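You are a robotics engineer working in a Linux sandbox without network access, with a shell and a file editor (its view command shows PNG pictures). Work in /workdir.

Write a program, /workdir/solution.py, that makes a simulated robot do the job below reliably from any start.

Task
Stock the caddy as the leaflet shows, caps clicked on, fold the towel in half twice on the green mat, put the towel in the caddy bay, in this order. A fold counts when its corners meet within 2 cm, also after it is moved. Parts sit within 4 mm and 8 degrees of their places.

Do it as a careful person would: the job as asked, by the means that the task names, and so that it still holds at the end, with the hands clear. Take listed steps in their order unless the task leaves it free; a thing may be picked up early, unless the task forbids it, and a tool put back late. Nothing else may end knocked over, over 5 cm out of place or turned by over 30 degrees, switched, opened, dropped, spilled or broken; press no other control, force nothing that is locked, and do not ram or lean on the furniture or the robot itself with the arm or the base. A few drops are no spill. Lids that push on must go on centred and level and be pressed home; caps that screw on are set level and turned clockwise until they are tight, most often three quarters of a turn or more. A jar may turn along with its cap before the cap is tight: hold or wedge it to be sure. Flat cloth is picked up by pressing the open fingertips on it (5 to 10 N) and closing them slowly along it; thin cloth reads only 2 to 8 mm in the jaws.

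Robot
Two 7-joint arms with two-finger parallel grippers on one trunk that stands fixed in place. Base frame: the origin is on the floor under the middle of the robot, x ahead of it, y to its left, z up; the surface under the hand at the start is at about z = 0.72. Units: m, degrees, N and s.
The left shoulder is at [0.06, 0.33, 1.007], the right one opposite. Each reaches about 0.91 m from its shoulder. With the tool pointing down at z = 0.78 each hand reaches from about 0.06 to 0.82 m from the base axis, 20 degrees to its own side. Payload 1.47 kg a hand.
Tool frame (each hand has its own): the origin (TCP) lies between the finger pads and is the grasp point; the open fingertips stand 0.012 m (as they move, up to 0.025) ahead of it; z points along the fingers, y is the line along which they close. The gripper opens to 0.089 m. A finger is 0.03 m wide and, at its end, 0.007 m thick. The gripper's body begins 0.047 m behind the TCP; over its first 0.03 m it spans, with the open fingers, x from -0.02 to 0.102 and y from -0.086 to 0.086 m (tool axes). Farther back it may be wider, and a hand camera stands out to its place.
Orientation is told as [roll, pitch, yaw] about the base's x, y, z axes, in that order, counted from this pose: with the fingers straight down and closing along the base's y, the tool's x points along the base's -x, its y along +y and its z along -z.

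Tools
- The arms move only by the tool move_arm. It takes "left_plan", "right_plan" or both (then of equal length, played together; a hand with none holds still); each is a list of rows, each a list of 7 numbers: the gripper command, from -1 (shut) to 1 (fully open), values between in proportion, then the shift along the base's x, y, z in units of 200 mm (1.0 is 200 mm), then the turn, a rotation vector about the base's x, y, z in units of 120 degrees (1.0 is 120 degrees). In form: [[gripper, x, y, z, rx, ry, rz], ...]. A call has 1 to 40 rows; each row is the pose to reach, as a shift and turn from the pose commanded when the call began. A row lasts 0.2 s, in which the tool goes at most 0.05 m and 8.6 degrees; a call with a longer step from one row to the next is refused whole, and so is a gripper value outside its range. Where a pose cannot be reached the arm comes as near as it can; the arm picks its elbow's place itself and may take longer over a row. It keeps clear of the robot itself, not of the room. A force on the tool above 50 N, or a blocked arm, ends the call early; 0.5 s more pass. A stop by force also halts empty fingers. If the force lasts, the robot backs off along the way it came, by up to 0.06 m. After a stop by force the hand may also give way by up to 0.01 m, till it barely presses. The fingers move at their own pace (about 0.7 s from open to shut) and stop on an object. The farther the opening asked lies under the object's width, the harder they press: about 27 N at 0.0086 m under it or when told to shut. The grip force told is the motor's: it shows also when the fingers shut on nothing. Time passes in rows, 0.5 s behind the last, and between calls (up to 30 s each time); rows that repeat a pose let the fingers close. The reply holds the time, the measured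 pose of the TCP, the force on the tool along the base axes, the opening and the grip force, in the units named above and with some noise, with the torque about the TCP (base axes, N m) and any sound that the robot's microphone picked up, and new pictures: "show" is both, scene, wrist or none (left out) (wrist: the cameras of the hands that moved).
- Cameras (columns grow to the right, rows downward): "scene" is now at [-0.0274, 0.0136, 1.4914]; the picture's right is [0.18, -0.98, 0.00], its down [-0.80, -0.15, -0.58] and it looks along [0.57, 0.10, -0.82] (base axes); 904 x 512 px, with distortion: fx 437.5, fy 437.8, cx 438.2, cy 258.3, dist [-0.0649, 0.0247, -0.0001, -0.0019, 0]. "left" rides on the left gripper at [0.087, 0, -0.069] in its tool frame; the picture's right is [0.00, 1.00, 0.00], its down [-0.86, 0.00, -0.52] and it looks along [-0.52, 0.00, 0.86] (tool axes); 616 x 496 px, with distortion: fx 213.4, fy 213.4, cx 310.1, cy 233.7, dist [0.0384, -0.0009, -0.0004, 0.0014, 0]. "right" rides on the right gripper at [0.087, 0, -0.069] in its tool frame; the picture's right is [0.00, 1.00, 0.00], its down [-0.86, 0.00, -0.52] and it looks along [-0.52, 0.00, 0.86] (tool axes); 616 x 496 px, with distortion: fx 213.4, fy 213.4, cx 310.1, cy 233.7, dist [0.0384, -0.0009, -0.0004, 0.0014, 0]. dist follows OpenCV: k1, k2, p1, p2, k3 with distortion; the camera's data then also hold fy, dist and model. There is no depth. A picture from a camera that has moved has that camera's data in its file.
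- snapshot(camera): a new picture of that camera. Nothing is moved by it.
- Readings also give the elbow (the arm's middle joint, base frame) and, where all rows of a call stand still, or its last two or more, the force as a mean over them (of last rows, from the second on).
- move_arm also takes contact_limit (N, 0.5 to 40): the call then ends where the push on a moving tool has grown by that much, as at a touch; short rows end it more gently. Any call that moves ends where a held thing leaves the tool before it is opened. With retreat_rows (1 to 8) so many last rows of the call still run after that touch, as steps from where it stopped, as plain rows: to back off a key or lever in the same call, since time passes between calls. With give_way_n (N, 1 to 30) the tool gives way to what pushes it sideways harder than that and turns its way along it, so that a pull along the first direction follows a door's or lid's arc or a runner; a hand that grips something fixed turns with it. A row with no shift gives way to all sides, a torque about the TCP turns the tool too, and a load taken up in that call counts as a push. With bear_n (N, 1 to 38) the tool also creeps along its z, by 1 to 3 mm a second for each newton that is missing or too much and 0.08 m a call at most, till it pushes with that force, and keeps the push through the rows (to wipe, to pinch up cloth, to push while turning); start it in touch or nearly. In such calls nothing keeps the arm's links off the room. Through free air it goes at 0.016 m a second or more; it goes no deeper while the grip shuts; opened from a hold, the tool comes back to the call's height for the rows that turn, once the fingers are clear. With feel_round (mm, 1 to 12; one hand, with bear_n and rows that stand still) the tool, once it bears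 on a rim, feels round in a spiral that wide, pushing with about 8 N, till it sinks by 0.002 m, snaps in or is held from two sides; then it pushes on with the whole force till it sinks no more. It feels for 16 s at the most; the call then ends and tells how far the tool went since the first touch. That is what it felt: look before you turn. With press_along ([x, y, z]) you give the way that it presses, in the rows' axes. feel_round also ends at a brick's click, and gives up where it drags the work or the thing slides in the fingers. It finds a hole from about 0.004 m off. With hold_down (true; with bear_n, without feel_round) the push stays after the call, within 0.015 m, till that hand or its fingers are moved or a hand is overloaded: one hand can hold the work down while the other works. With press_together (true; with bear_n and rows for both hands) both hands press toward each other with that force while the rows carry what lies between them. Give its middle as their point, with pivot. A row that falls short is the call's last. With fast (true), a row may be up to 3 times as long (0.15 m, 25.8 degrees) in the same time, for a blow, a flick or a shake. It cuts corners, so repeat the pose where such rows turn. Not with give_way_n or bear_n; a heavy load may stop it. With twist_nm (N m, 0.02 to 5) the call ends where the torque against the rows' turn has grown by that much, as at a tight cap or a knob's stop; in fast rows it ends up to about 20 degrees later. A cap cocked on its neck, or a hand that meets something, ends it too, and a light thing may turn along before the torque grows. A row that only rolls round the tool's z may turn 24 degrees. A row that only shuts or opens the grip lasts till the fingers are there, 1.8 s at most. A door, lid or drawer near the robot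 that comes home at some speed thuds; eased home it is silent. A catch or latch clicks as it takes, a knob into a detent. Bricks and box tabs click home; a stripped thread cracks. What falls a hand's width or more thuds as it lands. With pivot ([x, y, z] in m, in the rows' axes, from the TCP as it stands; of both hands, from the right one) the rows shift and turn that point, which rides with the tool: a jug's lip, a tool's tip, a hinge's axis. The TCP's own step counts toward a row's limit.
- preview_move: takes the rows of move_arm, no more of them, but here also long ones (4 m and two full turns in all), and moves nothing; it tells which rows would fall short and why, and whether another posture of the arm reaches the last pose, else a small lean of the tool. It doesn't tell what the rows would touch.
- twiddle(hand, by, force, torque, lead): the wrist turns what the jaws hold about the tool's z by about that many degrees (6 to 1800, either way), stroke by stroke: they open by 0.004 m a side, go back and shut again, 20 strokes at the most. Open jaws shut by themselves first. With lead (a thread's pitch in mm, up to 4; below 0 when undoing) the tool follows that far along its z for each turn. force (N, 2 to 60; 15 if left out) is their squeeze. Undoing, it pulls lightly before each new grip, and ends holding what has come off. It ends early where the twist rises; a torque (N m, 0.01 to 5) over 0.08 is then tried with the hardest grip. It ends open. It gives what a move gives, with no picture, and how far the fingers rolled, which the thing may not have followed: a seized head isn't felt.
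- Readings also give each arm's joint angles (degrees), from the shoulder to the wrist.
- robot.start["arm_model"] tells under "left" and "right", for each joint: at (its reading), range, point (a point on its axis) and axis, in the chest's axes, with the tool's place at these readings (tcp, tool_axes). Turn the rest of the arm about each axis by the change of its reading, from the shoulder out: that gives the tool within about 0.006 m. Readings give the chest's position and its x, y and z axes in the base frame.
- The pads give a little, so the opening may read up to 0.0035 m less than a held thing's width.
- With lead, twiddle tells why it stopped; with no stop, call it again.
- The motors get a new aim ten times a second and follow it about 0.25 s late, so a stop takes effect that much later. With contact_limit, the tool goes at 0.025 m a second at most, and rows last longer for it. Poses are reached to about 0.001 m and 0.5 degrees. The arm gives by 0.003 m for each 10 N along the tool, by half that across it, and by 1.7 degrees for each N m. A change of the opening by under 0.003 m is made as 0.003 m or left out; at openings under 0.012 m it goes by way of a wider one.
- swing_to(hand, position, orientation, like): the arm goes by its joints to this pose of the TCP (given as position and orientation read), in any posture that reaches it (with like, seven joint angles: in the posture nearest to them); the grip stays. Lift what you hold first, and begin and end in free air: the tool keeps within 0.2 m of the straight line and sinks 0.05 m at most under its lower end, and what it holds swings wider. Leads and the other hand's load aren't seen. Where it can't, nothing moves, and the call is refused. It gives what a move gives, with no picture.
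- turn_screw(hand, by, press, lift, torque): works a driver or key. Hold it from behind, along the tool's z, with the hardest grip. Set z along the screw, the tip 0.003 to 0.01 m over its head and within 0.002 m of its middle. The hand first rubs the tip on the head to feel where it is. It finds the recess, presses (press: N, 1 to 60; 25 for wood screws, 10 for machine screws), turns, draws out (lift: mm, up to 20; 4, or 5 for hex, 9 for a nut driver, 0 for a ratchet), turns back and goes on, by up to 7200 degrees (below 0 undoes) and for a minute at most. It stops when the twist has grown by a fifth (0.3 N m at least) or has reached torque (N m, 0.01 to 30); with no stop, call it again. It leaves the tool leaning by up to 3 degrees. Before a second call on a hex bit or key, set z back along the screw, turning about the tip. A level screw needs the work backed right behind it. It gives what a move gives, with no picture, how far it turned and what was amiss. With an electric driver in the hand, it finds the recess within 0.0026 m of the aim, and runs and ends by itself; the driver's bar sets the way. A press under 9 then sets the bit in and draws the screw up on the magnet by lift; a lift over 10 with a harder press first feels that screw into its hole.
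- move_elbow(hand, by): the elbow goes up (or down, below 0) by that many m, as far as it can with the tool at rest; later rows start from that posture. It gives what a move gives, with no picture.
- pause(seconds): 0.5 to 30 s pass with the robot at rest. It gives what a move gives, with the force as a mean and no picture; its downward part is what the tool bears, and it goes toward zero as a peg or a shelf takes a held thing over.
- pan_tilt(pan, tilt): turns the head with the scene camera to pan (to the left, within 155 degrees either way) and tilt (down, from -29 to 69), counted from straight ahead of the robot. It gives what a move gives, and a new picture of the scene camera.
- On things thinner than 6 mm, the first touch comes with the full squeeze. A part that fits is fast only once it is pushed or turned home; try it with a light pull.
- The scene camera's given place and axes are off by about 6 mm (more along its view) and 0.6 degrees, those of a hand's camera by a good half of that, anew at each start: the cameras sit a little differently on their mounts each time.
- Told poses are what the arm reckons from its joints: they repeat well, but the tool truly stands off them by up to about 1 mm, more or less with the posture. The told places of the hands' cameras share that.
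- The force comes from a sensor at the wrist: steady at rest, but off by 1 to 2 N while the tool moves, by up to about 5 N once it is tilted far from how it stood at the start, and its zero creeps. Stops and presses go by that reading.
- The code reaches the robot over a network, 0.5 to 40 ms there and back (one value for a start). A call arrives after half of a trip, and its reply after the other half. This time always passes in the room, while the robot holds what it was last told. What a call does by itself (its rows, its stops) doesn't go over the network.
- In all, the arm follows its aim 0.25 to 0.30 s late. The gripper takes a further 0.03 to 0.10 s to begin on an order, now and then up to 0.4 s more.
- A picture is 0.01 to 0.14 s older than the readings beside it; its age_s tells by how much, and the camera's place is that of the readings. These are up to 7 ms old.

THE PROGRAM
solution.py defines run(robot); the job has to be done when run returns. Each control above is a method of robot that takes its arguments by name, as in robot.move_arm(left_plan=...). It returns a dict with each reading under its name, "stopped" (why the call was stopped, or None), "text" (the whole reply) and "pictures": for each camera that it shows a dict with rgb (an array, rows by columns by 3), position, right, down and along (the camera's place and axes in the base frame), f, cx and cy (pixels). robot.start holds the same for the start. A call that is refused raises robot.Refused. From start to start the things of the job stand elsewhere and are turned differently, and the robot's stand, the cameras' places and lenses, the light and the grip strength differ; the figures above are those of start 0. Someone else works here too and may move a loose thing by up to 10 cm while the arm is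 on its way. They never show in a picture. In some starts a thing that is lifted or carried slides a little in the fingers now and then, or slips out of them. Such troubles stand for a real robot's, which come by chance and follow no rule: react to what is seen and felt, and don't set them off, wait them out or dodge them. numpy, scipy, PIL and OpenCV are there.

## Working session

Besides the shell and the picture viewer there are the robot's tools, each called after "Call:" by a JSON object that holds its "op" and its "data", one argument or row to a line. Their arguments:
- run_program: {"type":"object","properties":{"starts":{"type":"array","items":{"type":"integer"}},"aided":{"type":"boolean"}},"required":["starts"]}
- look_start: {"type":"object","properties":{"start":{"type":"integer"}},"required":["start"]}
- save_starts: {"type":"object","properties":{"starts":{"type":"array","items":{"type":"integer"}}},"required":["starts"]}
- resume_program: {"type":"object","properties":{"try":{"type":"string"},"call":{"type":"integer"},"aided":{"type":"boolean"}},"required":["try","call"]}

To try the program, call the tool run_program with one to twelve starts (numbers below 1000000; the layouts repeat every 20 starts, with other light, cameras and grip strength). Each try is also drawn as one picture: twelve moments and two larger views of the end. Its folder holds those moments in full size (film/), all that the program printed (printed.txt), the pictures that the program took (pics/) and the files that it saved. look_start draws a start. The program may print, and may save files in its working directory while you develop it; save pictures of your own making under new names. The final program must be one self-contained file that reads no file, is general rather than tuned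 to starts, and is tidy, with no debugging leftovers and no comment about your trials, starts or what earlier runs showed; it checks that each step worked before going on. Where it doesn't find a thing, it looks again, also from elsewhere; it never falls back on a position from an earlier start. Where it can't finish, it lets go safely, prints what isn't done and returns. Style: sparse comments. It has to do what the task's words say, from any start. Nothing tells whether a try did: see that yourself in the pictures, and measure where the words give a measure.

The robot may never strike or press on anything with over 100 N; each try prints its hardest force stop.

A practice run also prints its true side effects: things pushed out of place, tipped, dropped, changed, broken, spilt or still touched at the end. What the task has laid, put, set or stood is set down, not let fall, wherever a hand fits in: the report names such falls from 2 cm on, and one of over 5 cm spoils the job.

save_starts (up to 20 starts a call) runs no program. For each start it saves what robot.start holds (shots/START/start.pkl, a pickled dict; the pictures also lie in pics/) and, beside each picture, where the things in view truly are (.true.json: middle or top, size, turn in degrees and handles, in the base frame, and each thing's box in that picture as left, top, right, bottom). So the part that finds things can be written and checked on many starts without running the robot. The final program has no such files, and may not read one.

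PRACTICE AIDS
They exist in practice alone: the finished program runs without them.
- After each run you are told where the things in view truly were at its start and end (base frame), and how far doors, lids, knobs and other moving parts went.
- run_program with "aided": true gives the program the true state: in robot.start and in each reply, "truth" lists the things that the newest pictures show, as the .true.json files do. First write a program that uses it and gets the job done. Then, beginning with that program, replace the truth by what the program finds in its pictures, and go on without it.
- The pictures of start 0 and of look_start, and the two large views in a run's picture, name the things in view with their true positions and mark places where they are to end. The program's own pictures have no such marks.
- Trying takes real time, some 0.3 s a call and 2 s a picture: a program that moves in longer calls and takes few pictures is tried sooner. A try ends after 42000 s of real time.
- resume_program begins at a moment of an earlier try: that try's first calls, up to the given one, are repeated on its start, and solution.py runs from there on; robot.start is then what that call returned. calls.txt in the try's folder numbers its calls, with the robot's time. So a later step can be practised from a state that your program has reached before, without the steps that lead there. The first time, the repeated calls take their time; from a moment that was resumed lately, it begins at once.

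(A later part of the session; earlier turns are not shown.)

```bash
cd /workdir; cat src/00_head.py src/10_motion.py src/50_cloth.py src/90_run.py
```

```text
"""Stock the cleaning caddy, fold the towel twice on the mat and lay it in the caddy's bay."""
import functools
import itertools
import math

import cv2
import numpy as np
from scipy import ndimage, optimize, spatial, stats
from scipy.spatial.transform import Rotation as Rot

TABLE = 0.72
MAT = TABLE + 0.002
HANDS = ('left', 'right')
SIDES = {'left': 1, 'right': -1}
FULL = 0.089
TOOL_AT_REST = np.diag([-1.0, 1.0, -1.0])
UP = np.array([0.0, 0.0, 1.0])


class Failed(Exception):
    """The job can't be finished."""


class Missed(Exception):
    """A step went wrong, but can be tried again after a fresh look."""


def unit(v):
    return np.asarray(v, float) / max(np.linalg.norm(v), 1e-12)


def at(xy, z):
    return np.array([xy[0], xy[1], z], float)


def heading(v):
    return math.degrees(math.atan2(v[1], v[0]))


def toward(angle):
    return np.array([math.cos(math.radians(angle)), math.sin(math.radians(angle))])


def wrap(angle):
    return (angle + 180) % 360 - 180


def turn2(angle):
    c, s = toward(angle)
    return np.array([[c, -s], [s, c]])


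def attitude(yaw, pitch=0.0):
    return Rot.from_euler('xyz', [0, pitch, yaw], degrees=True)


def lean(tilt, direction):
    """Rotation that swings the fingers by tilt degrees toward a compass direction."""
    return Rot.from_rotvec(at(toward(direction - 90), 0) * math.radians(tilt))


def split(rot):
    """A hand's rotation as a lean (rotation vector) and a yaw."""
    axis = rot.apply(UP)
    tilt = unit(np.cross(UP, axis)) * math.acos(np.clip(axis[2], -1, 1))
    return tilt, math.degrees((Rot.from_rotvec(-tilt) * rot).as_rotvec()[2])


# ---------------------------------------------------------------- cameras and arms

class View:
    """A picture with its camera; fix is the mounting error (shift, rotation vector), gap the hand's opening."""

    def __init__(self, picture, fix=np.zeros(6), gap=None):
        self.picture, self.fix, self.gap = picture, fix, gap
        self.rgb = picture['rgb']
        axes = np.array([picture['right'], picture['down'], picture['along']], float)
        self.pos = np.array(picture['position'], float) + fix[:3] @ axes
        self.axes = Rot.from_rotvec(fix[3:]).as_matrix() @ axes
        self.f = np.array([picture['f'], picture.get('fy', picture['f'])], float)
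        self.centre = np.array([picture['cx'], picture['cy']], float)
        self.dist = np.array(picture.get('dist', np.zeros(5)), float)

    def with_fix(self, fix):
        return View(self.picture, fix, self.gap)

    def project(self, points):
        q = (np.asarray(points, float) - self.pos) @ self.axes.T
        depth = np.maximum(q[..., 2], 1e-6)
        x, y = np.clip(q[..., 0] / depth, -2.2, 2.2), np.clip(q[..., 1] / depth, -2.2, 2.2)
        k1, k2, p1, p2, k3 = self.dist
        r2 = x * x + y * y
        gain = 1 + r2 * (k1 + r2 * (k2 + r2 * k3))
        return np.stack([x * gain + 2 * p1 * x * y + p2 * (r2 + 2 * x * x),
                         y * gain + 2 * p2 * x * y + p1 * (r2 + 2 * y * y)], -1) * self.f + self.centre

    def rays(self, pixels):
        pixels = np.asarray(pixels, float)
        lens = np.array([[self.f[0], 0, self.centre[0]], [0, self.f[1], self.centre[1]], [0, 0, 1]])
        flat = cv2.undistortPointsIter(pixels.reshape(-1, 1, 2), lens, self.dist, None, None, (3, 20, 1e-9))
        rays = np.c_[flat.reshape(-1, 2), np.ones(len(flat))] @ self.axes
        return (rays / np.linalg.norm(rays, axis=1)[:, None]).reshape(pixels.shape[:-1] + (3,))

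    def on_level(self, pixels, z):
        rays = self.rays(pixels)
        return self.pos + rays * ((z - self.pos[2]) / rays[..., 2])[..., None]

    def sample(self, image, points, outside=0):
        uv = self.project(points).astype(np.float32)
        grid = uv.reshape(-1, uv.shape[-2], 2)
        values = cv2.remap(image, grid, None, cv2.INTER_LINEAR, borderValue=(outside,) * 4)
        return values.reshape(uv.shape[:-1] + image.shape[2:])


class Chain:
    """Kinematics of one arm."""

    def __init__(self, model, chest):
        self.at = np.radians(model['at'])
        self.low, self.high = np.radians(model['range']).T
        self.points = np.array(model['point']) + chest
        self.axes = np.array([unit(a) for a in model['axis']])
        self.skews = np.array([np.cross(np.eye(3), a) for a in self.axes])
        self.tcp = np.array(model['tcp']) + chest
        self.tool = Rot.from_matrix(np.array(model['tool_axes']).T).as_matrix()
        self.shoulder = self.points[0]
        self.side = np.sign(self.shoulder[1])

    def forward(self, joints):
        rot, shift, points, axes = np.eye(3), np.zeros(3), [], []
        for axis, skew, point, angle in zip(self.axes, self.skews, self.points, joints - self.at):
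            points.append(rot @ point + shift)
            axes.append(rot @ axis)
            step = np.eye(3) + math.sin(angle) * skew + (1 - math.cos(angle)) * skew @ skew
            shift = shift + rot @ (point - step @ point)
            rot = rot @ step
        return rot @ self.tcp + shift, rot @ self.tool, np.array(points), np.array(axes)

    def wrist(self, pos, rot):
        return pos + rot.apply([0, 0, 0.245])

    def twist(self, pos, rot):
        """Rough angle of the last joint with the elbow up."""
        return wrap(180 + self.side * (split(rot)[1] - heading(self.wrist(pos, rot) - self.shoulder)))

    def posture(self, pos, rot, elbow=0.0, bent=30.0):
        """Joint angles for a pose with joint 3 held at elbow degrees, or None."""
        first = -self.side * heading(self.wrist(pos, rot) - self.shoulder)
        joints = np.radians([first - 0.8 * elbow, 30, elbow, 85, 0, 60, self.twist(pos, rot)])
        aim, free = rot.as_matrix() @ TOOL_AT_REST, [0, 1, 3, 4, 5, 6]
        for _ in range(30):
            tcp, tool, points, axes = self.forward(joints)
            error = np.r_[pos - tcp, 0.3 * cv2.Rodrigues(aim @ tool.T)[0].ravel()]
            if np.linalg.norm(error) < 3e-4:
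                joints = np.degrees(joints)
                joints[6] = wrap(joints[6])
                inside = np.all((joints > np.degrees(self.low) + 6) & (joints < np.degrees(self.high) - 6))
                return joints if inside and joints[3] > bent else None
            jacobian = np.c_[np.cross(axes, tcp - points), 0.3 * axes].T[:, free]
            step = jacobian.T @ np.linalg.solve(jacobian @ jacobian.T + 1e-4 * np.eye(6), error)
            joints[free] += step * min(1, 0.5 / np.abs(step).max())
        return None


class Arms:
    """Absolute moves on top of the robot's relative rows."""

    def __init__(self, robot):
        self.robot = robot
        self.reply = robot.start
        chest = np.array(self.reply['chest position'])
        self.chain = {h: Chain(robot.start['arm_model'][h], chest) for h in HANDS}
        self.gap = {h: FULL for h in HANDS}
        self.aim = {h: self.pose(h) for h in HANDS}
        self.fix = {name: np.zeros(6) for name in (*HANDS, 'scene')}
        self.short = False
        self.snaps = 0

    def pose(self, hand):
        return (np.array(self.reply[hand + '_position'], float),
                Rot.from_euler('xyz', self.reply[hand + '_orientation'], degrees=True))

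    def force(self, hand):
        return np.array(self.reply[hand + '_force'], float)

    def opening(self, hand):
        return self.reply[hand + '_opening']

    def look(self, camera):
        picture = self.robot.snapshot(camera=camera)['pictures'][camera]
        return View(picture, self.fix[camera], self.opening(camera) if camera in HANDS else None)

    def line(self, hand, pos=None, rot=None, gap=None, step=0.045, count=None, start=None):
        """Rows (position, rotation, gap) along a straight line, turning the way the wrist can."""
        pos0, rot0 = start[:2] if start else self.aim[hand]
        pos = pos0 if pos is None else np.array(pos, float)
        rot = rot0 if rot is None else rot
        gap = (start[2] if start else self.gap[hand]) if gap is None else gap
        (tilt0, yaw0), (tilt, yaw) = split(rot0), split(rot)
        chain = self.chain[hand]
        wanted = chain.side * (chain.twist(pos, rot) - chain.twist(pos0, rot0))
        turn = wrap(yaw - yaw0)
        if abs(turn) > 5:
            turn = wanted + wrap(turn - wanted)
        angle = math.hypot(turn, math.degrees(np.linalg.norm(tilt - tilt0)))
        count = max(count or 1, math.ceil(np.linalg.norm(pos - pos0) / step), math.ceil(angle / 7.5))
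        return [(pos0 + (pos - pos0) * t, Rot.from_rotvec(tilt0 + (tilt - tilt0) * t) * attitude(yaw0 + turn * t), gap)
                for t in np.arange(1, count + 1) / count]

    def play(self, ways, **options):
        """Run the rows of one or both hands; True if all of them ran."""
        count = max(len(way) for way in ways.values())
        ways = {h: list(way) + [way[-1]] * (count - len(way)) for h, way in ways.items()}
        first = 0
        while first < count:
            plans = {h: [[min(1.0, 2 * gap / FULL - 1), *((pos - self.aim[h][0]) / 0.2),
                          *(np.degrees((rot * self.aim[h][1].inv()).as_rotvec()) / 120)]
                         for pos, rot, gap in way[first:first + 40]] for h, way in ways.items()}
            size = min(next((i for i, row in enumerate(plan) if np.linalg.norm(row[4:]) > 1.4), len(plan))
                       for plan in plans.values())
            self.reply = self.robot.move_arm(
                **{h + '_plan': np.array(plan[:size]).tolist() for h, plan in plans.items()}, **options)
            first += size
            self.short = 'out of reach' in self.reply['text']
            self.snaps += 'snap' in self.reply['text'] or 'click' in self.reply['text']
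            astray = self.short or bool(self.reply['stopped'])
            for h, way in ways.items():
                pos, rot, self.gap[h] = way[first - 1]
                drifted = np.linalg.norm(self.force(h)) < 2 and np.linalg.norm(self.pose(h)[0] - pos) > 0.002
                self.aim[h] = self.pose(h) if astray or drifted or 'bear_n' in options else (pos, rot)
            if astray:
                return False
        return True

    def move(self, hand, pos=None, rot=None, gap=None, step=0.045, count=None, **options):
        return self.play({hand: self.line(hand, pos, rot, gap, step, count)}, **options)

    def swing(self, hand, pos, rot):
        """Go by the joints to a pose in free air, in a known posture."""
        postures = (self.chain[hand].posture(pos, rot, elbow) for elbow in (0, -20, 20))
        joints = next((joints for joints in postures if joints is not None), None)
        if joints is None:
            return False
        try:
            self.reply = self.robot.swing_to(hand=hand, position=[float(v) for v in pos], like=joints.tolist(),
                                             orientation=rot.as_euler('xyz', degrees=True).tolist())
        except self.robot.Refused:
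            return False
        arrived = np.linalg.norm(self.pose(hand)[0] - pos) < 0.004 and not self.reply['stopped']
        self.aim[hand] = (np.array(pos, float), rot) if arrived else self.pose(hand)
        return arrived



# ---------------------------------------------------------------- fingertip moves

TIP = 0.025
FINGER = 0.015


def gentle(poses):
    return all(np.linalg.norm(b[0] - a[0]) < 0.048 and (b[1] * a[1].inv()).magnitude() < math.radians(8.2)
               for a, b in zip(poses, poses[1:]))


class Hands:
    """Moves of the fingertips. A stance is (tip, nose, pitch, roll): the compass direction of the hand's camera
    side, how far the fingers point that way, and how far to the left of it. The hands lean further where their
    reach needs it."""

    def __init__(self, arms):
        self.arms = arms
        self.bearing, self.parked = {}, set()

    def tip(self, hand):
        pos, rot = self.arms.aim[hand]
        return pos - rot.apply(UP) * TIP

    def pose(self, hand, tip, nose, pitch, roll=0):
        rot = lean(roll, nose + 90) * attitude(nose + 180, pitch)
        return self.eased(hand, tip + rot.apply(UP) * TIP, rot)

    def eased(self, hand, pos, rot):
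        tip = pos - rot.apply(UP) * TIP
        home, axis = self.arms.chain[hand].shoulder - tip, rot.apply(UP)
        far = np.linalg.norm(home)
        least, most = np.arccos(np.clip((far ** 2 + 0.27 ** 2 - np.array([0.3, 0.695]) ** 2) / (2 * far * 0.27), -1, 0.97))
        angle = math.acos(axis @ home / far)
        rot = Rot.from_rotvec(unit(np.cross(home, axis)) * (np.clip(angle, least, most) - angle)) * rot
        return tip + rot.apply(UP) * TIP, rot

    def enter(self, hand, tip, nose, pitch=0):
        arrived = self.arms.swing(hand, *self.pose(hand, np.array(tip, float), nose, pitch))
        if arrived:
            self.bearing[hand] = (nose, pitch, 0)
            self.parked.discard(hand)
        return arrived

    def park(self, hand):
        if hand not in self.parked and self.enter(hand, [0.3, SIDES[hand] * 0.55, 1.03], 0):
            self.parked.add(hand)
        return hand in self.parked

    def go(self, ways, step=0.04, gap=None, **options):
        """Follow ways {hand: [stance, ...]} of equal length together; a stance may be cut short."""
        arms = self.arms
        rows = {h: [(*arms.aim[h], None)] for h in ways}
        last = {h: (self.tip(h), *self.bearing[h]) for h in ways}
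        for goals in zip(*ways.values()):
            goals = {h: (np.array(goal[0], float), *goal[1:], *last[h][len(goal):]) for h, goal in zip(ways, goals)}
            least = max(math.ceil(np.linalg.norm(goals[h][0] - last[h][0]) / step - 1e-6) for h in ways) or 1
            for count in range(least, least + 60):
                legs = {h: [self.pose(h, *(a + (b - a) * t for a, b in zip(last[h], goals[h])))
                            for t in np.arange(1, count + 1) / count] for h in ways}
                if all(gentle(legs[h]) and gentle([self.pose(h, *last[h]), legs[h][0]]) for h in ways):
                    break
            for h in ways:
                if not gentle([rows[h][-1], legs[h][0]]):
                    legs[h] = arms.line(h, *legs[h][0], start=rows[h][-1]) + legs[h][1:]
                rows[h] += [(*leg[:2], arms.gap[h] if gap is None else gap) for leg in legs[h]]
            last = goals
        self.bearing.update({h: last[h][1:] for h in ways})
        return arms.play({h: rows[h][1:] for h in ways}, **options)


def stand_back(arms, hands):
    """Open the right hand and take it out of the way."""
    arms.move(HAND, at(arms.aim[HAND][0], max(1.0, arms.aim[HAND][0][2])), gap=FULL)
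    hands.park(HAND)


def run(robot):
    arms = Arms(robot)
    hands = Hands(arms)
    hands.park('left')
    stocker, undone = Stocker(arms, hands), []
    try:
        stocker.stock()
    except (Failed, robot.Refused) as reason:
        undone.append(f'the caddy is not fully stocked ({reason})')
    stand_back(arms, hands)
    if undone:
        undone.append('the towel is neither folded nor in the bay')
    else:
        towel = Towel(arms, hands, stocker.caddy, list(stocker.bodies.values()))
        try:
            towel.stow()
            undone += towel.doubts
        except Failed as reason:
            undone.append(str(reason))
    print('Not done: ' + '; '.join(undone) + '.' if undone else 'Done.')
```

```bash
cd /workdir; cat src/70_stock.py
```

```text
# ---------------------------------------------------------------- stocking the caddy

ORDER = ('pot', 'can', 'lid', 'red cap', 'green bottle', 'blue bottle', 'green cap', 'blue cap', 'remover', 'brush', 'swab tube')
# Each cap with the part that it goes on, and the height of its rim on that part when home.
CAPS = {'lid': ('pot', 0.0705), 'red cap': ('can', 0.14), 'green cap': ('green bottle', 0.0825), 'blue cap': ('blue bottle', 0.0825)}
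PICK_PLAY, PLACE_PLAY, CLEAR, SQUEEZE = 0.005, 0.003, 0.014, 0.009
HAND = 'right'


class Stocker:
    def __init__(self, arms, hands):
        self.arms, self.hands, self.chain = arms, hands, arms.chain[HAND]
        self.caddy, self.bodies, self.placed, self.snaps = None, {}, set(), 0
        self.blocked, self.misfits, self.doubted = set(), [], {}

    def others(self, name):
        return [body for other, body in self.bodies.items() if other != name]

    def look(self, camera=HAND):
        return paint(self.arms.look(camera), level_grid(self.caddy.xy - [0.05, 0], (0.25, 0.22), 0.005, TABLE))

    def within_reach(self, pos, rot):
        joints = self.chain.posture(pos, rot)
        return joints is not None and abs(joints[6]) < 150 and joints[3] < 163

    def go(self, way):
        return self.arms.play({HAND: way + way[-1:]})

    def rise(self, z):
        pos, rot = self.arms.aim[HAND]
        return self.arms.line(HAND, *self.hands.eased(HAND, at(pos, max(z, pos[2])), rot))

    def visit(self, xy, z, nose):
        way = self.rise(z)
        self.go(way + self.arms.line(HAND, *self.hands.pose(HAND, at(xy, z), nose, 0), FULL, start=way[-1]))
        return self.look()

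    def spots(self, centre, half, cell=0.005):
        spots = level_grid(centre, half, cell, 0).reshape(-1, 3)[:, :2]
        spots = spots[spots[:, 0] < self.caddy.xy[0] + 0.2]
        return lifted(spots, self.caddy.ground(spots))

    def survey(self):
        """Find the caddy, and learn from its holes how the hand's camera is mounted."""
        arms = self.arms
        for _ in range(3):
            self.hands.park(HAND)
            self.caddy, match = spot_caddy(arms.look('scene'), (0.65, -0.15), (0.3, 0.45), range(0, 360, 4))
            plate = self.caddy.world(PLATE)
            if match < 0.6 or not self.hands.enter(HAND, at(plate - [0.1, 0], 0.98), -90):
                arms.robot.pan_tilt(pan=heading(plate), tilt=55)
                continue
            views = [self.visit(plate + shift, z, nose) for shift, z, nose in (
                ((-0.03, 0), 0.91, -90), ((-0.03, 0), 0.84, -90), ((-0.07, 0), 0.91, -45), ((-0.07, 0.0), 0.91, 20),
                ((-0.03, 0), 0.91, 90), ((-0.03, -0.02), 0.84, 90), ((-0.03, 0), 0.91, 90))]
            caddy, match = spot_caddy(views[0], plate, 0.04, self.caddy.yaw + np.arange(-4, 5))
            caddy, fix, share = fit_caddy(views, caddy, list(HOLES), True)
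            log('caddy', caddy.xy.round(4), round(caddy.yaw, 2), match, share, fix.round(4).tolist(), arms.reply['time_s'])
            if share > 0.25:
                self.caddy, arms.fix[HAND] = caddy, fix
                return
        raise Failed('the caddy was not found')

    def follow_caddy(self):
        """Look at the empty holes again, in case the caddy has shifted with all that stands in it."""
        plate, old = self.caddy.world(PLATE), self.caddy
        views = [self.visit(plate - [0.05, 0], 0.95, nose) for nose in (-90, 0, 90)]
        empty = [name for name in HOLES if name not in self.placed]
        caddy, _, share = fit_caddy(views, old, empty) if empty else (old, None, 0)
        log('caddy again', (1000 * (caddy.world(PLATE) - plate)).round(1), round(caddy.yaw - old.yaw, 2), share)
        if share > 0.2 and np.linalg.norm(caddy.world(PLATE) - plate) > 0.0015:
            self.caddy = caddy
            for name in self.placed:
                self.bodies[name] = Body(name, at(caddy.world(old.local(self.bodies[name].foot[:2])), self.bodies[name].foot[2]))

    def find_parts(self):
        """Find all that is still to be placed, standing in front of the caddy or fallen anywhere."""
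        centre = self.caddy.xy
        views = [self.visit(centre + shift, 0.93, nose) for shift, nose in (
            ((-0.22, -0.17), 45), ((-0.27, -0.02), 0), ((-0.22, 0.13), -45))]
        before, self.bodies = self.bodies, {name: self.bodies[name] for name in self.placed}
        spots, doubtful = self.spots(centre - [0.15, 0], (0.3, 0.35)), []
        for name in SHAPES:
            if name not in self.placed:
                body, fit = find_part(views, name, spots[spots[:, 2] == TABLE], self.others(name))
                if fit < 1:
                    other, better = self.best_pose(views, name, spots)
                    if fit < 0.7 or better > fit + 0.15 * (np.linalg.norm(other.middle - body.middle) > 0.05):
                        body, fit = other, better
                    log(' found', name, body and off(body), body and body.axis.round(1), round(fit, 2))
                if fit > 0.7:
                    self.bodies[name] = body = body.like(before.get(name, body))
                    doubtful += [body] if fit < 0.85 or not body.upright else []
        for body in doubtful:
            if not self.inspect(body):
                del self.bodies[body.name]

    def best_pose(self, views, name, spots):
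        holes = [at(self.caddy.hole(hole), CADDY_FLOOR) for hole in HOLES if HOLES[hole][2] > SHAPES[name].radius]
        body, fit = max(find_part(views, name, np.vstack([spots, *holes]), self.others(name)),
                        find_part(views, name, spots, self.others(name), lying=True), key=lambda found: found[1])
        if body and abs(body.axis[2]) < 0.15:
            axis, middle = unit(at(body.axis, 0)), at(body.middle, self.caddy.ground(body.middle[:2]) + body.shape.radius)
            if abs(middle[2] - body.middle[2]) < 0.005:
                body = Body(name, middle - axis * body.shape.height / 2, axis)
        return body, fit

    def search(self, name):
        """Look all over the table for a part, from the head and from the hand, and then closely at the likeliest places."""
        centre = self.caddy.xy
        spots = self.spots(centre + [-0.12, 0.15], (0.32, 0.55), 0.007)
        views = [self.visit(centre + shift, 0.98, nose) for shift, nose in (((-0.08, -0.1), 0), ((-0.2, 0.2), 0))]
        self.hands.park(HAND)
        guesses = [self.best_pose([view], name, spots) for view in (*views, self.look('scene'))]
        self.hands.enter(HAND, at(centre - [0.2, 0], 1.0), 0)
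        for guess, fit in sorted(guesses, key=lambda found: -found[1]):
            log(' guess', name, guess and off(guess), round(fit, 2))
            if fit > 0.45 and self.inspect(guess):
                return
        raise Failed(f'the {name} was not found')

    def inspect(self, guess):
        """Look at a part from two sides; True if it is there."""
        name, xy = guess.name, guess.middle[:2]
        outward = heading(xy - self.chain.shoulder[:2])
        views = [self.visit(xy - 0.03 * toward(outward), 0.93, outward + turn) for turn in (-80, 0, 80)]
        body, fit = self.best_pose(views, name, self.spots(xy, 0.06, 0.004))
        log(' inspected', name, body and off(body), body and body.axis.round(2), round(fit, 2))
        there = fit > (0.8 if body and body.middle[1] > self.caddy.xy[1] + 0.21 else 0.68)
        if there:
            self.bodies[name] = body.like(guess)
        return there

    def seat(self, name):
        if name in CAPS:
            return Body(name, self.bodies[CAPS[name][0]].point(CAPS[name][1]))
        return Body(name, at(self.caddy.hole(name), CADDY_FLOOR))

    def clear_of_all(self, pose):
        return min((apart(pose, other) for other in self.others(pose.name)), default=1)

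    def stopovers(self, body):
        """Poses on a part's way to standing upright, on the most open spots in front of the caddy or in its bay."""
        name, shape = body.name, body.shape
        areas = [self.spots(self.caddy.xy + [-0.225, y], 0.025, 0.025) for y in (-0.15, -0.04, 0.05, 0.13)]
        standing = [max((Body(name, spot) for spot in area), key=self.clear_of_all) for area in areas]
        standing = sorted([*standing, Body(name, at(self.caddy.world(BAY), CADDY_FLOOR))], key=self.clear_of_all, reverse=True)
        standing = [pose for pose in standing if self.clear_of_all(pose) > 0.015]
        yield from standing
        for angle, stand in itertools.product((180, -135, 135, -90, 90, 0), standing):
            axis = at(toward(angle), 0)
            pose = Body(name, stand.foot - axis * shape.height / 2 + shape.radius * UP, axis)
            if self.clear_of_all(pose) > 0.015 and self.plan(body, pose) and self.plan(pose, stand):
                yield pose
        if body.axis[2] < -0.9:
            yield from (Body(name, stand.point(shape.height), -UP) for stand in standing)

    def route(self, name):
        """The next move on a part's way to its seat, as (part, goal, plan) or None; it may be to clear a neighbour away."""
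        body = self.bodies[name]
        near = [other for other in self.others(name) if other.name not in self.placed and apart(body, other) < 0.05]
        moves = itertools.chain([(body, self.seat(name))] * body.upright,
                                ((part, goal) for part in [body, *near] for goal in self.stopovers(part)))
        for part, goal in moves:
            plan = np.linalg.norm(goal.foot - part.foot) + np.linalg.norm(goal.axis - part.axis) > 0.02 and self.plan(part, goal)
            if plan:
                return part, goal, plan
        return None

    def ceiling(self, name, start, end):
        """The height at which the hand clears what stands about its way."""
        run = end[:2] - start[:2]
        tops = [CADDY_TOP + 0.02]
        for body in self.others(name):
            share = np.clip((body.middle[:2] - start[:2]) @ run / max(run @ run, 1e-9), 0, 1)
            if np.linalg.norm(start[:2] + share * run - body.middle[:2]) < 0.14:
                tops.append(body.top)
        return max(tops) + 0.02

    def skyline(self, name, xy):
        """The height of the highest thing at or close to each of some places."""
        heights = np.where((np.abs(self.caddy.local(xy)) < CADDY_HALF + CLEAR).all(-1), CADDY_TOP, TABLE)
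        for body in self.others(name):
            heights = np.maximum(heights, body.top * (body_distance(lifted(xy, body.middle[2]), body) < CLEAR))
        return heights

    def carry_way(self, grip, start, end):
        """Rows that take a held part from one pose of the hand to another, no higher than it has to go."""
        line = self.arms.line
        way = [(*start, grip.width - SQUEEZE)]
        across = way + line(HAND, *end, step=0.02, start=way[0])
        own = np.vstack([*hand_points(grip.width), grip.points()])
        points = np.array([at(pos, 0) + own @ tool_axes(rot).T for pos, rot, _ in across])
        needs = ndimage.maximum_filter1d((self.skyline(grip.name, points[..., :2]) + CLEAR - points[..., 2]).max(1), 3)
        needs[[0, -1]] = np.maximum(needs[[0, -1]], [start[0][2], end[0][2]])
        heights = np.minimum(np.maximum.accumulate(needs), np.maximum.accumulate(needs[::-1])[::-1])
        for (pos, rot, _), z in zip(across, heights):
            way += line(HAND, at(pos, z), rot, step=0.03, start=way[-1])
        return way[1:] + line(HAND, *end, step=0.03, start=way[-1])

    def plan(self, body, goal):
        """The grip and the two spins that leave the hand most room at a part and at its goal, or None."""
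        name, others = body.name, self.others(body.name)
        if body.upright and goal.upright:
            kinds = [(pitch, 0.012) for pitch in (0, 15, 30, 45, 55, -15, -30)]
        else:
            kinds = [(pitch, depth) for pitch in (45, 58, -30, -38, 90, 70, -70, -90, -125, -135, 145)
                     for depth in (0.01, 0.003, -0.003) if depth > 0 or abs(toward(pitch)[0]) > 0.5]
        spins, lasts, options = spins_on(body), spins_on(goal), []
        for pitch, depth in kinds:
            for rank, low in enumerate(GRIPS[name]):
                grip = Grip(name, pitch, low, depth)
                pick, place = (np.minimum(grip.rooms(pose, play, others, self.caddy), 0.011)
                               for pose, play in ((body, PICK_PLAY), (goal, PLACE_PLAY)))
                merit = (np.minimum.outer(pick, place) + 0.2 * np.add.outer(pick, place) - 5e-5 * abs(pitch) + 0.3 * depth
                         - 0.0015 * rank - 8e-6 * (np.abs(np.subtract.outer(spins, lasts)) + np.abs(lasts + 170)))
                options += [(merit[i, j], grip, spins[i], lasts[j]) for i in np.flatnonzero(pick > 0.002)
                            for j in np.flatnonzero(place > 0.002) if (name, spins[i] % 180 // 30) not in self.blocked]
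        feasible = functools.cache(lambda grip, pose, spin: all(self.within_reach(*grip.pose(pose, spin, rise)) for rise in (0, 0.07)))
        ranked = (option[1:] for option in sorted(options, key=lambda option: -option[0]))
        ranked = (option for option in ranked if feasible(option[0], goal, option[2]) and feasible(option[0], body, option[1]))
        for grip, spin, last in itertools.islice(ranked, 150):
            if all(self.within_reach(*row[:2]) for row in self.carry_way(grip, grip.pose(body, spin), grip.pose(goal, last))[::2]):
                return grip, spin, last
        return None

    def reach_for(self, pos, rot, gap):
        """Bring the empty hand over everything to a pose."""
        arms = self.arms
        high = self.ceiling(None, arms.aim[HAND][0], pos) + 0.03
        way = self.rise(high)
        if np.abs(np.array(arms.reply[HAND + '_joint angles'])[[0, 2]]).max() > 100:
            self.go(way + arms.line(HAND, *self.hands.pose(HAND, at(self.caddy.xy - [0.16, 0], 1.0), 0, 0), start=way[-1]))
            self.hands.enter(HAND, at(self.caddy.xy - [0.18, 0], 1.0), 0)
            way = arms.line(HAND)
        way += arms.line(HAND, *self.hands.eased(HAND, at(pos, max(high, pos[2])), rot), gap, start=way[-1])
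        self.go(way + arms.line(HAND, pos, rot, start=way[-1]))
        if np.linalg.norm(arms.pose(HAND)[0] - pos) > 0.004:
            raise Missed('the hand did not get there')

    def confirm(self, body, reach):
        """The part as the hand's camera sees it now, within reach of where it was."""
        view, others = self.look(), self.others(body.name)
        if not body.upright:
            seen, quality = edge_fit([view], body, others, level_grid((0, 0), reach / 2, 0.0005, 0).reshape(-1, 3))
        else:
            seen, quality = settle([view], body, others, reach)
        like = likeness([view], seen, others)[0]
        log('  seen', off(seen), round(quality, 2), round(like, 2), self.arms.reply['time_s'])
        found_again = np.linalg.norm(self.doubted.get(body.name, 0) - body.foot) < 0.005
        if not found_again and (quality < 0.22 or like < 0.2 and body.upright):
            self.doubted[body.name] = body.foot
            raise Missed(f'the {body.name} is not where it was')
        return seen if quality >= 0.22 else body

    def pick(self, body, grip, spin):
        arms = self.arms
        pos, rot = grip.pose(body, spin)
        rise = body.top + 0.045 - pos[2]
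        self.reach_for(pos + rise * UP, rot, grip.width + 2 * PICK_PLAY)
        for reach in (0.01, 0.005, 0.005):
            last, body = body, self.confirm(body, reach)
            if reach < 0.01 and np.linalg.norm(body.foot - last.foot) < 0.002:
                break
            arms.move(HAND, *grip.pose(body, spin, rise))
        self.bodies[body.name] = body
        pos, rot = grip.pose(body, spin)
        if not arms.move(HAND, pos, rot, step=0.02, contact_limit=3) and arms.pose(HAND)[0][2] > pos[2] + 0.003:
            self.misfits.append((body.name, spin % 180 // 30))
            self.blocked = {fit for fit in self.misfits[-4:] if self.misfits.count(fit) > 1}
            raise Missed(f'the fingers touched something on the way to the {body.name}')
        arms.move(HAND, gap=grip.width - SQUEEZE)
        if abs(arms.opening(HAND) - grip.width) > 0.005:
            arms.move(HAND, gap=grip.width + 2 * PICK_PLAY)
            raise Missed(f'the fingers did not get the {body.name}')

    def carry(self, grip, goal, spin, rise):
        arms = self.arms
        arrived = self.go(self.carry_way(grip, arms.aim[HAND], grip.pose(goal, spin, rise)))
        if arms.opening(HAND) < grip.width - 0.005:
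            raise Missed(f'the {grip.name} slipped out')
        return arrived

    def lower(self, grip, goal, spin, limit):
        """Lower a held part until it rests; returns how far over its goal it stopped."""
        self.arms.move(HAND, *grip.pose(goal, spin, -0.008), step=0.004, contact_limit=limit)
        return self.shortfall(grip, goal)

    def shortfall(self, grip, goal):
        if self.arms.opening(HAND) < grip.width - 0.005:
            raise Missed(f'the {grip.name} slipped out')
        log('   foot over goal', (1000 * (grip.body(*self.arms.pose(HAND)).foot - goal.foot)).round(1))
        return grip.body(*self.arms.pose(HAND)).foot[2] - goal.foot[2]

    def let_go(self, grip, goal):
        arms = self.arms
        self.bodies[goal.name] = goal
        arms.move(HAND, gap=grip.width + 2 * PLACE_PLAY)
        self.go(arms.line(HAND, at(arms.aim[HAND][0], goal.top + 0.045), step=0.02))

    def set_down(self, grip, goal, spin):
        self.carry(grip, goal, spin, 0.02)
        self.lower(grip, goal, spin, 4)
        self.let_go(grip, goal)

    def push(self, limit):
        """Push straight down, harder and harder, until something snaps or the force reaches the limit."""
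        arms = self.arms
        start, snaps = arms.pose(HAND)[0], arms.snaps
        for _ in range(18):
            pos, force = arms.pose(HAND)[0], arms.force(HAND)[2]
            if arms.snaps > snaps or force > limit - 1 or start[2] - pos[2] > 0.02:
                break
            if not arms.move(HAND, arms.aim[HAND][0] + at(start - pos, -np.clip(0.0005 * (limit - force), 0.001, 0.005)), count=2):
                break
        log('    pushed', (1000 * (arms.pose(HAND)[0] - start)).round(1), arms.force(HAND), arms.snaps - snaps)

    def touch(self, point, yaws, bodies):
        """Set the shut fingertips on a point from above, in one of the given yaws; returns the pose."""
        points, now = np.vstack(hand_points(0)), split(self.arms.aim[HAND][1])[1]
        rots = [(attitude(yaw, pitch), pitch) for pitch in (0, 10, 20, 30, 45) for yaw in sorted(yaws, key=lambda yaw: abs(wrap(yaw - now)))]
        poses = [(point - tool_axes(rot) @ [-0.015 * (pitch > 0), 0, finger_reach(0)], rot) for rot, pitch in rots]
        for least, (pos, rot) in itertools.product((0.01, 0.001), poses):
            if (room_for(pos + points @ tool_axes(rot).T, bodies, self.caddy) > least
                    and all(self.within_reach(pos + rise * UP, rot) for rise in (-0.03, 0.02))):
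                self.reach_for(pos + 0.015 * UP, rot, 0)
                self.arms.move(HAND, pos - 0.01 * UP, step=0.004, contact_limit=3)
                return pos
        raise Failed('there is no room for the fingers')

    def press(self, cap):
        pos = self.touch(cap.point(cap.shape.height), SPINS, [body for body in self.others(cap.name) if body.name != CAPS[cap.name][0]])
        self.push(47)
        self.arms.move(HAND, pos + 0.02 * UP, step=0.02)

    def roll_clear(self, body):
        """Roll a lying part a little toward its more open side."""
        if abs(body.axis[2]) > 0.5:
            raise Failed(f'there is no room to take the {body.name}')
        others, side = self.others(body.name), unit(np.cross(body.axis, UP))
        way = max(side, -side, key=lambda way: room_for(body.middle + 0.035 * way[None], others, self.caddy))
        pos = self.touch(at(body.middle + 0.004 * way, body.middle[2] + body.shape.radius), [heading(way), heading(-way)], others)
        self.go(self.arms.line(HAND, self.arms.aim[HAND][0] + 0.02 * way, step=0.004))
        self.arms.move(HAND, pos + 0.02 * (way + UP), step=0.01)

    def insert(self, grip, seat, spin):
        """Put a held part into its hole or a held cap on its part; False if it is still in the hand."""
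        arms, name = self.arms, seat.name
        self.carry(grip, seat, spin, (self.bodies[CAPS[name][0]].top if name in CAPS else CADDY_TOP) - seat.foot[2] + 0.012)
        play = 0.009 if name in CAPS else 0.018
        if self.lower(grip, seat, spin, 8) > play and name in self.misfits:
            arms.play({HAND: [(*arms.aim[HAND], arms.gap[HAND])] * 3}, bear_n=10, feel_round=4, press_along=[0, 0, -1])
            brief(arms, HAND, '   felt')
        if self.shortfall(grip, seat) > play:
            return False
        self.let_go(grip, seat)
        return True

    def advance(self, name):
        """Take a part to its seat, or to a pose from which that will be possible; True once it is seated."""
        move = self.route(name)
        if not move:
            log('ROLL', name)
            self.roll_clear(self.bodies[name])
            return self.review(self.bodies[name])
        body, goal, (grip, spin, last) = move
        log('plan', body.name, 'pitch', round(grip.pitch), 'foot', grip.foot.round(3), spin, last, goal.foot.round(3), goal.axis.round(1))
        self.pick(body, grip, spin)
        if not np.allclose(goal.foot, self.seat(name).foot):
            self.set_down(grip, goal, last)
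            return self.review(goal)
        self.snaps = self.arms.snaps
        if not self.insert(grip, goal, last):
            self.set_down(grip, self.bodies[name], spin)
            self.misfits.append(name)
            if name in CAPS and self.misfits.count(name) % 2 == 0:
                self.bodies[name] = self.bodies[name].upended()
            raise Missed(f'the {name} did not go in')
        return True

    def review(self, body):
        if not self.inspect(body):
            raise Missed(f'the {body.name} did not stay where it was put')
        return False

    def click_on(self, name):
        for _ in range(4):
            try:
                if self.arms.snaps == self.snaps:
                    self.press(self.bodies[name])
            except Missed as reason:
                print(f'Trying again: {reason}.')
        if self.arms.snaps == self.snaps:
            raise Failed(f'the {name} did not click on')

    def place(self, name):
        for _ in range(16):
            try:
                if name not in self.bodies:
                    self.search(name)
                if self.advance(name):
                    self.placed.add(name)
                    return self.click_on(name) if name in CAPS else None
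            except Missed as reason:
                print(f'Looking again: {reason}.')
                log('MISSED', reason)
                self.go(self.rise(0.96))
                if name in self.misfits:
                    self.follow_caddy()
                self.find_parts()
        raise Failed(f'the {name} could not be put in its place')

    def missing(self):
        """The parts that are not seen in their seats."""
        plate = self.caddy.world(PLATE)
        views = [self.visit(plate - [0.03, 0], 0.96, nose) for nose in (-90, 0, 90)]
        missing = []
        # The pot is all but hidden under its lid, and the brush shows little more than its bristles.
        for name in ORDER[1:]:
            body, others, least = self.bodies[name], self.others(name), 0.1 if name == 'brush' else 0.3
            if not any(likeness([view], pose, others)[0] > least for reach in (0, 0.012)
                       for pose in [settle(views, body, others, reach)[0] if reach else body] for view in views):
                missing.append(name)
        log('SEATS', missing)
        return missing

    def stock(self):
        self.survey()
        for _ in range(3):
            self.find_parts()
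            for name in ORDER:
                if name not in self.placed:
                    self.place(name)
            missing = self.missing()
            if not missing:
                return
            self.placed -= set(missing)
        raise Failed(f'the {missing[0]} did not stay in its place')
```

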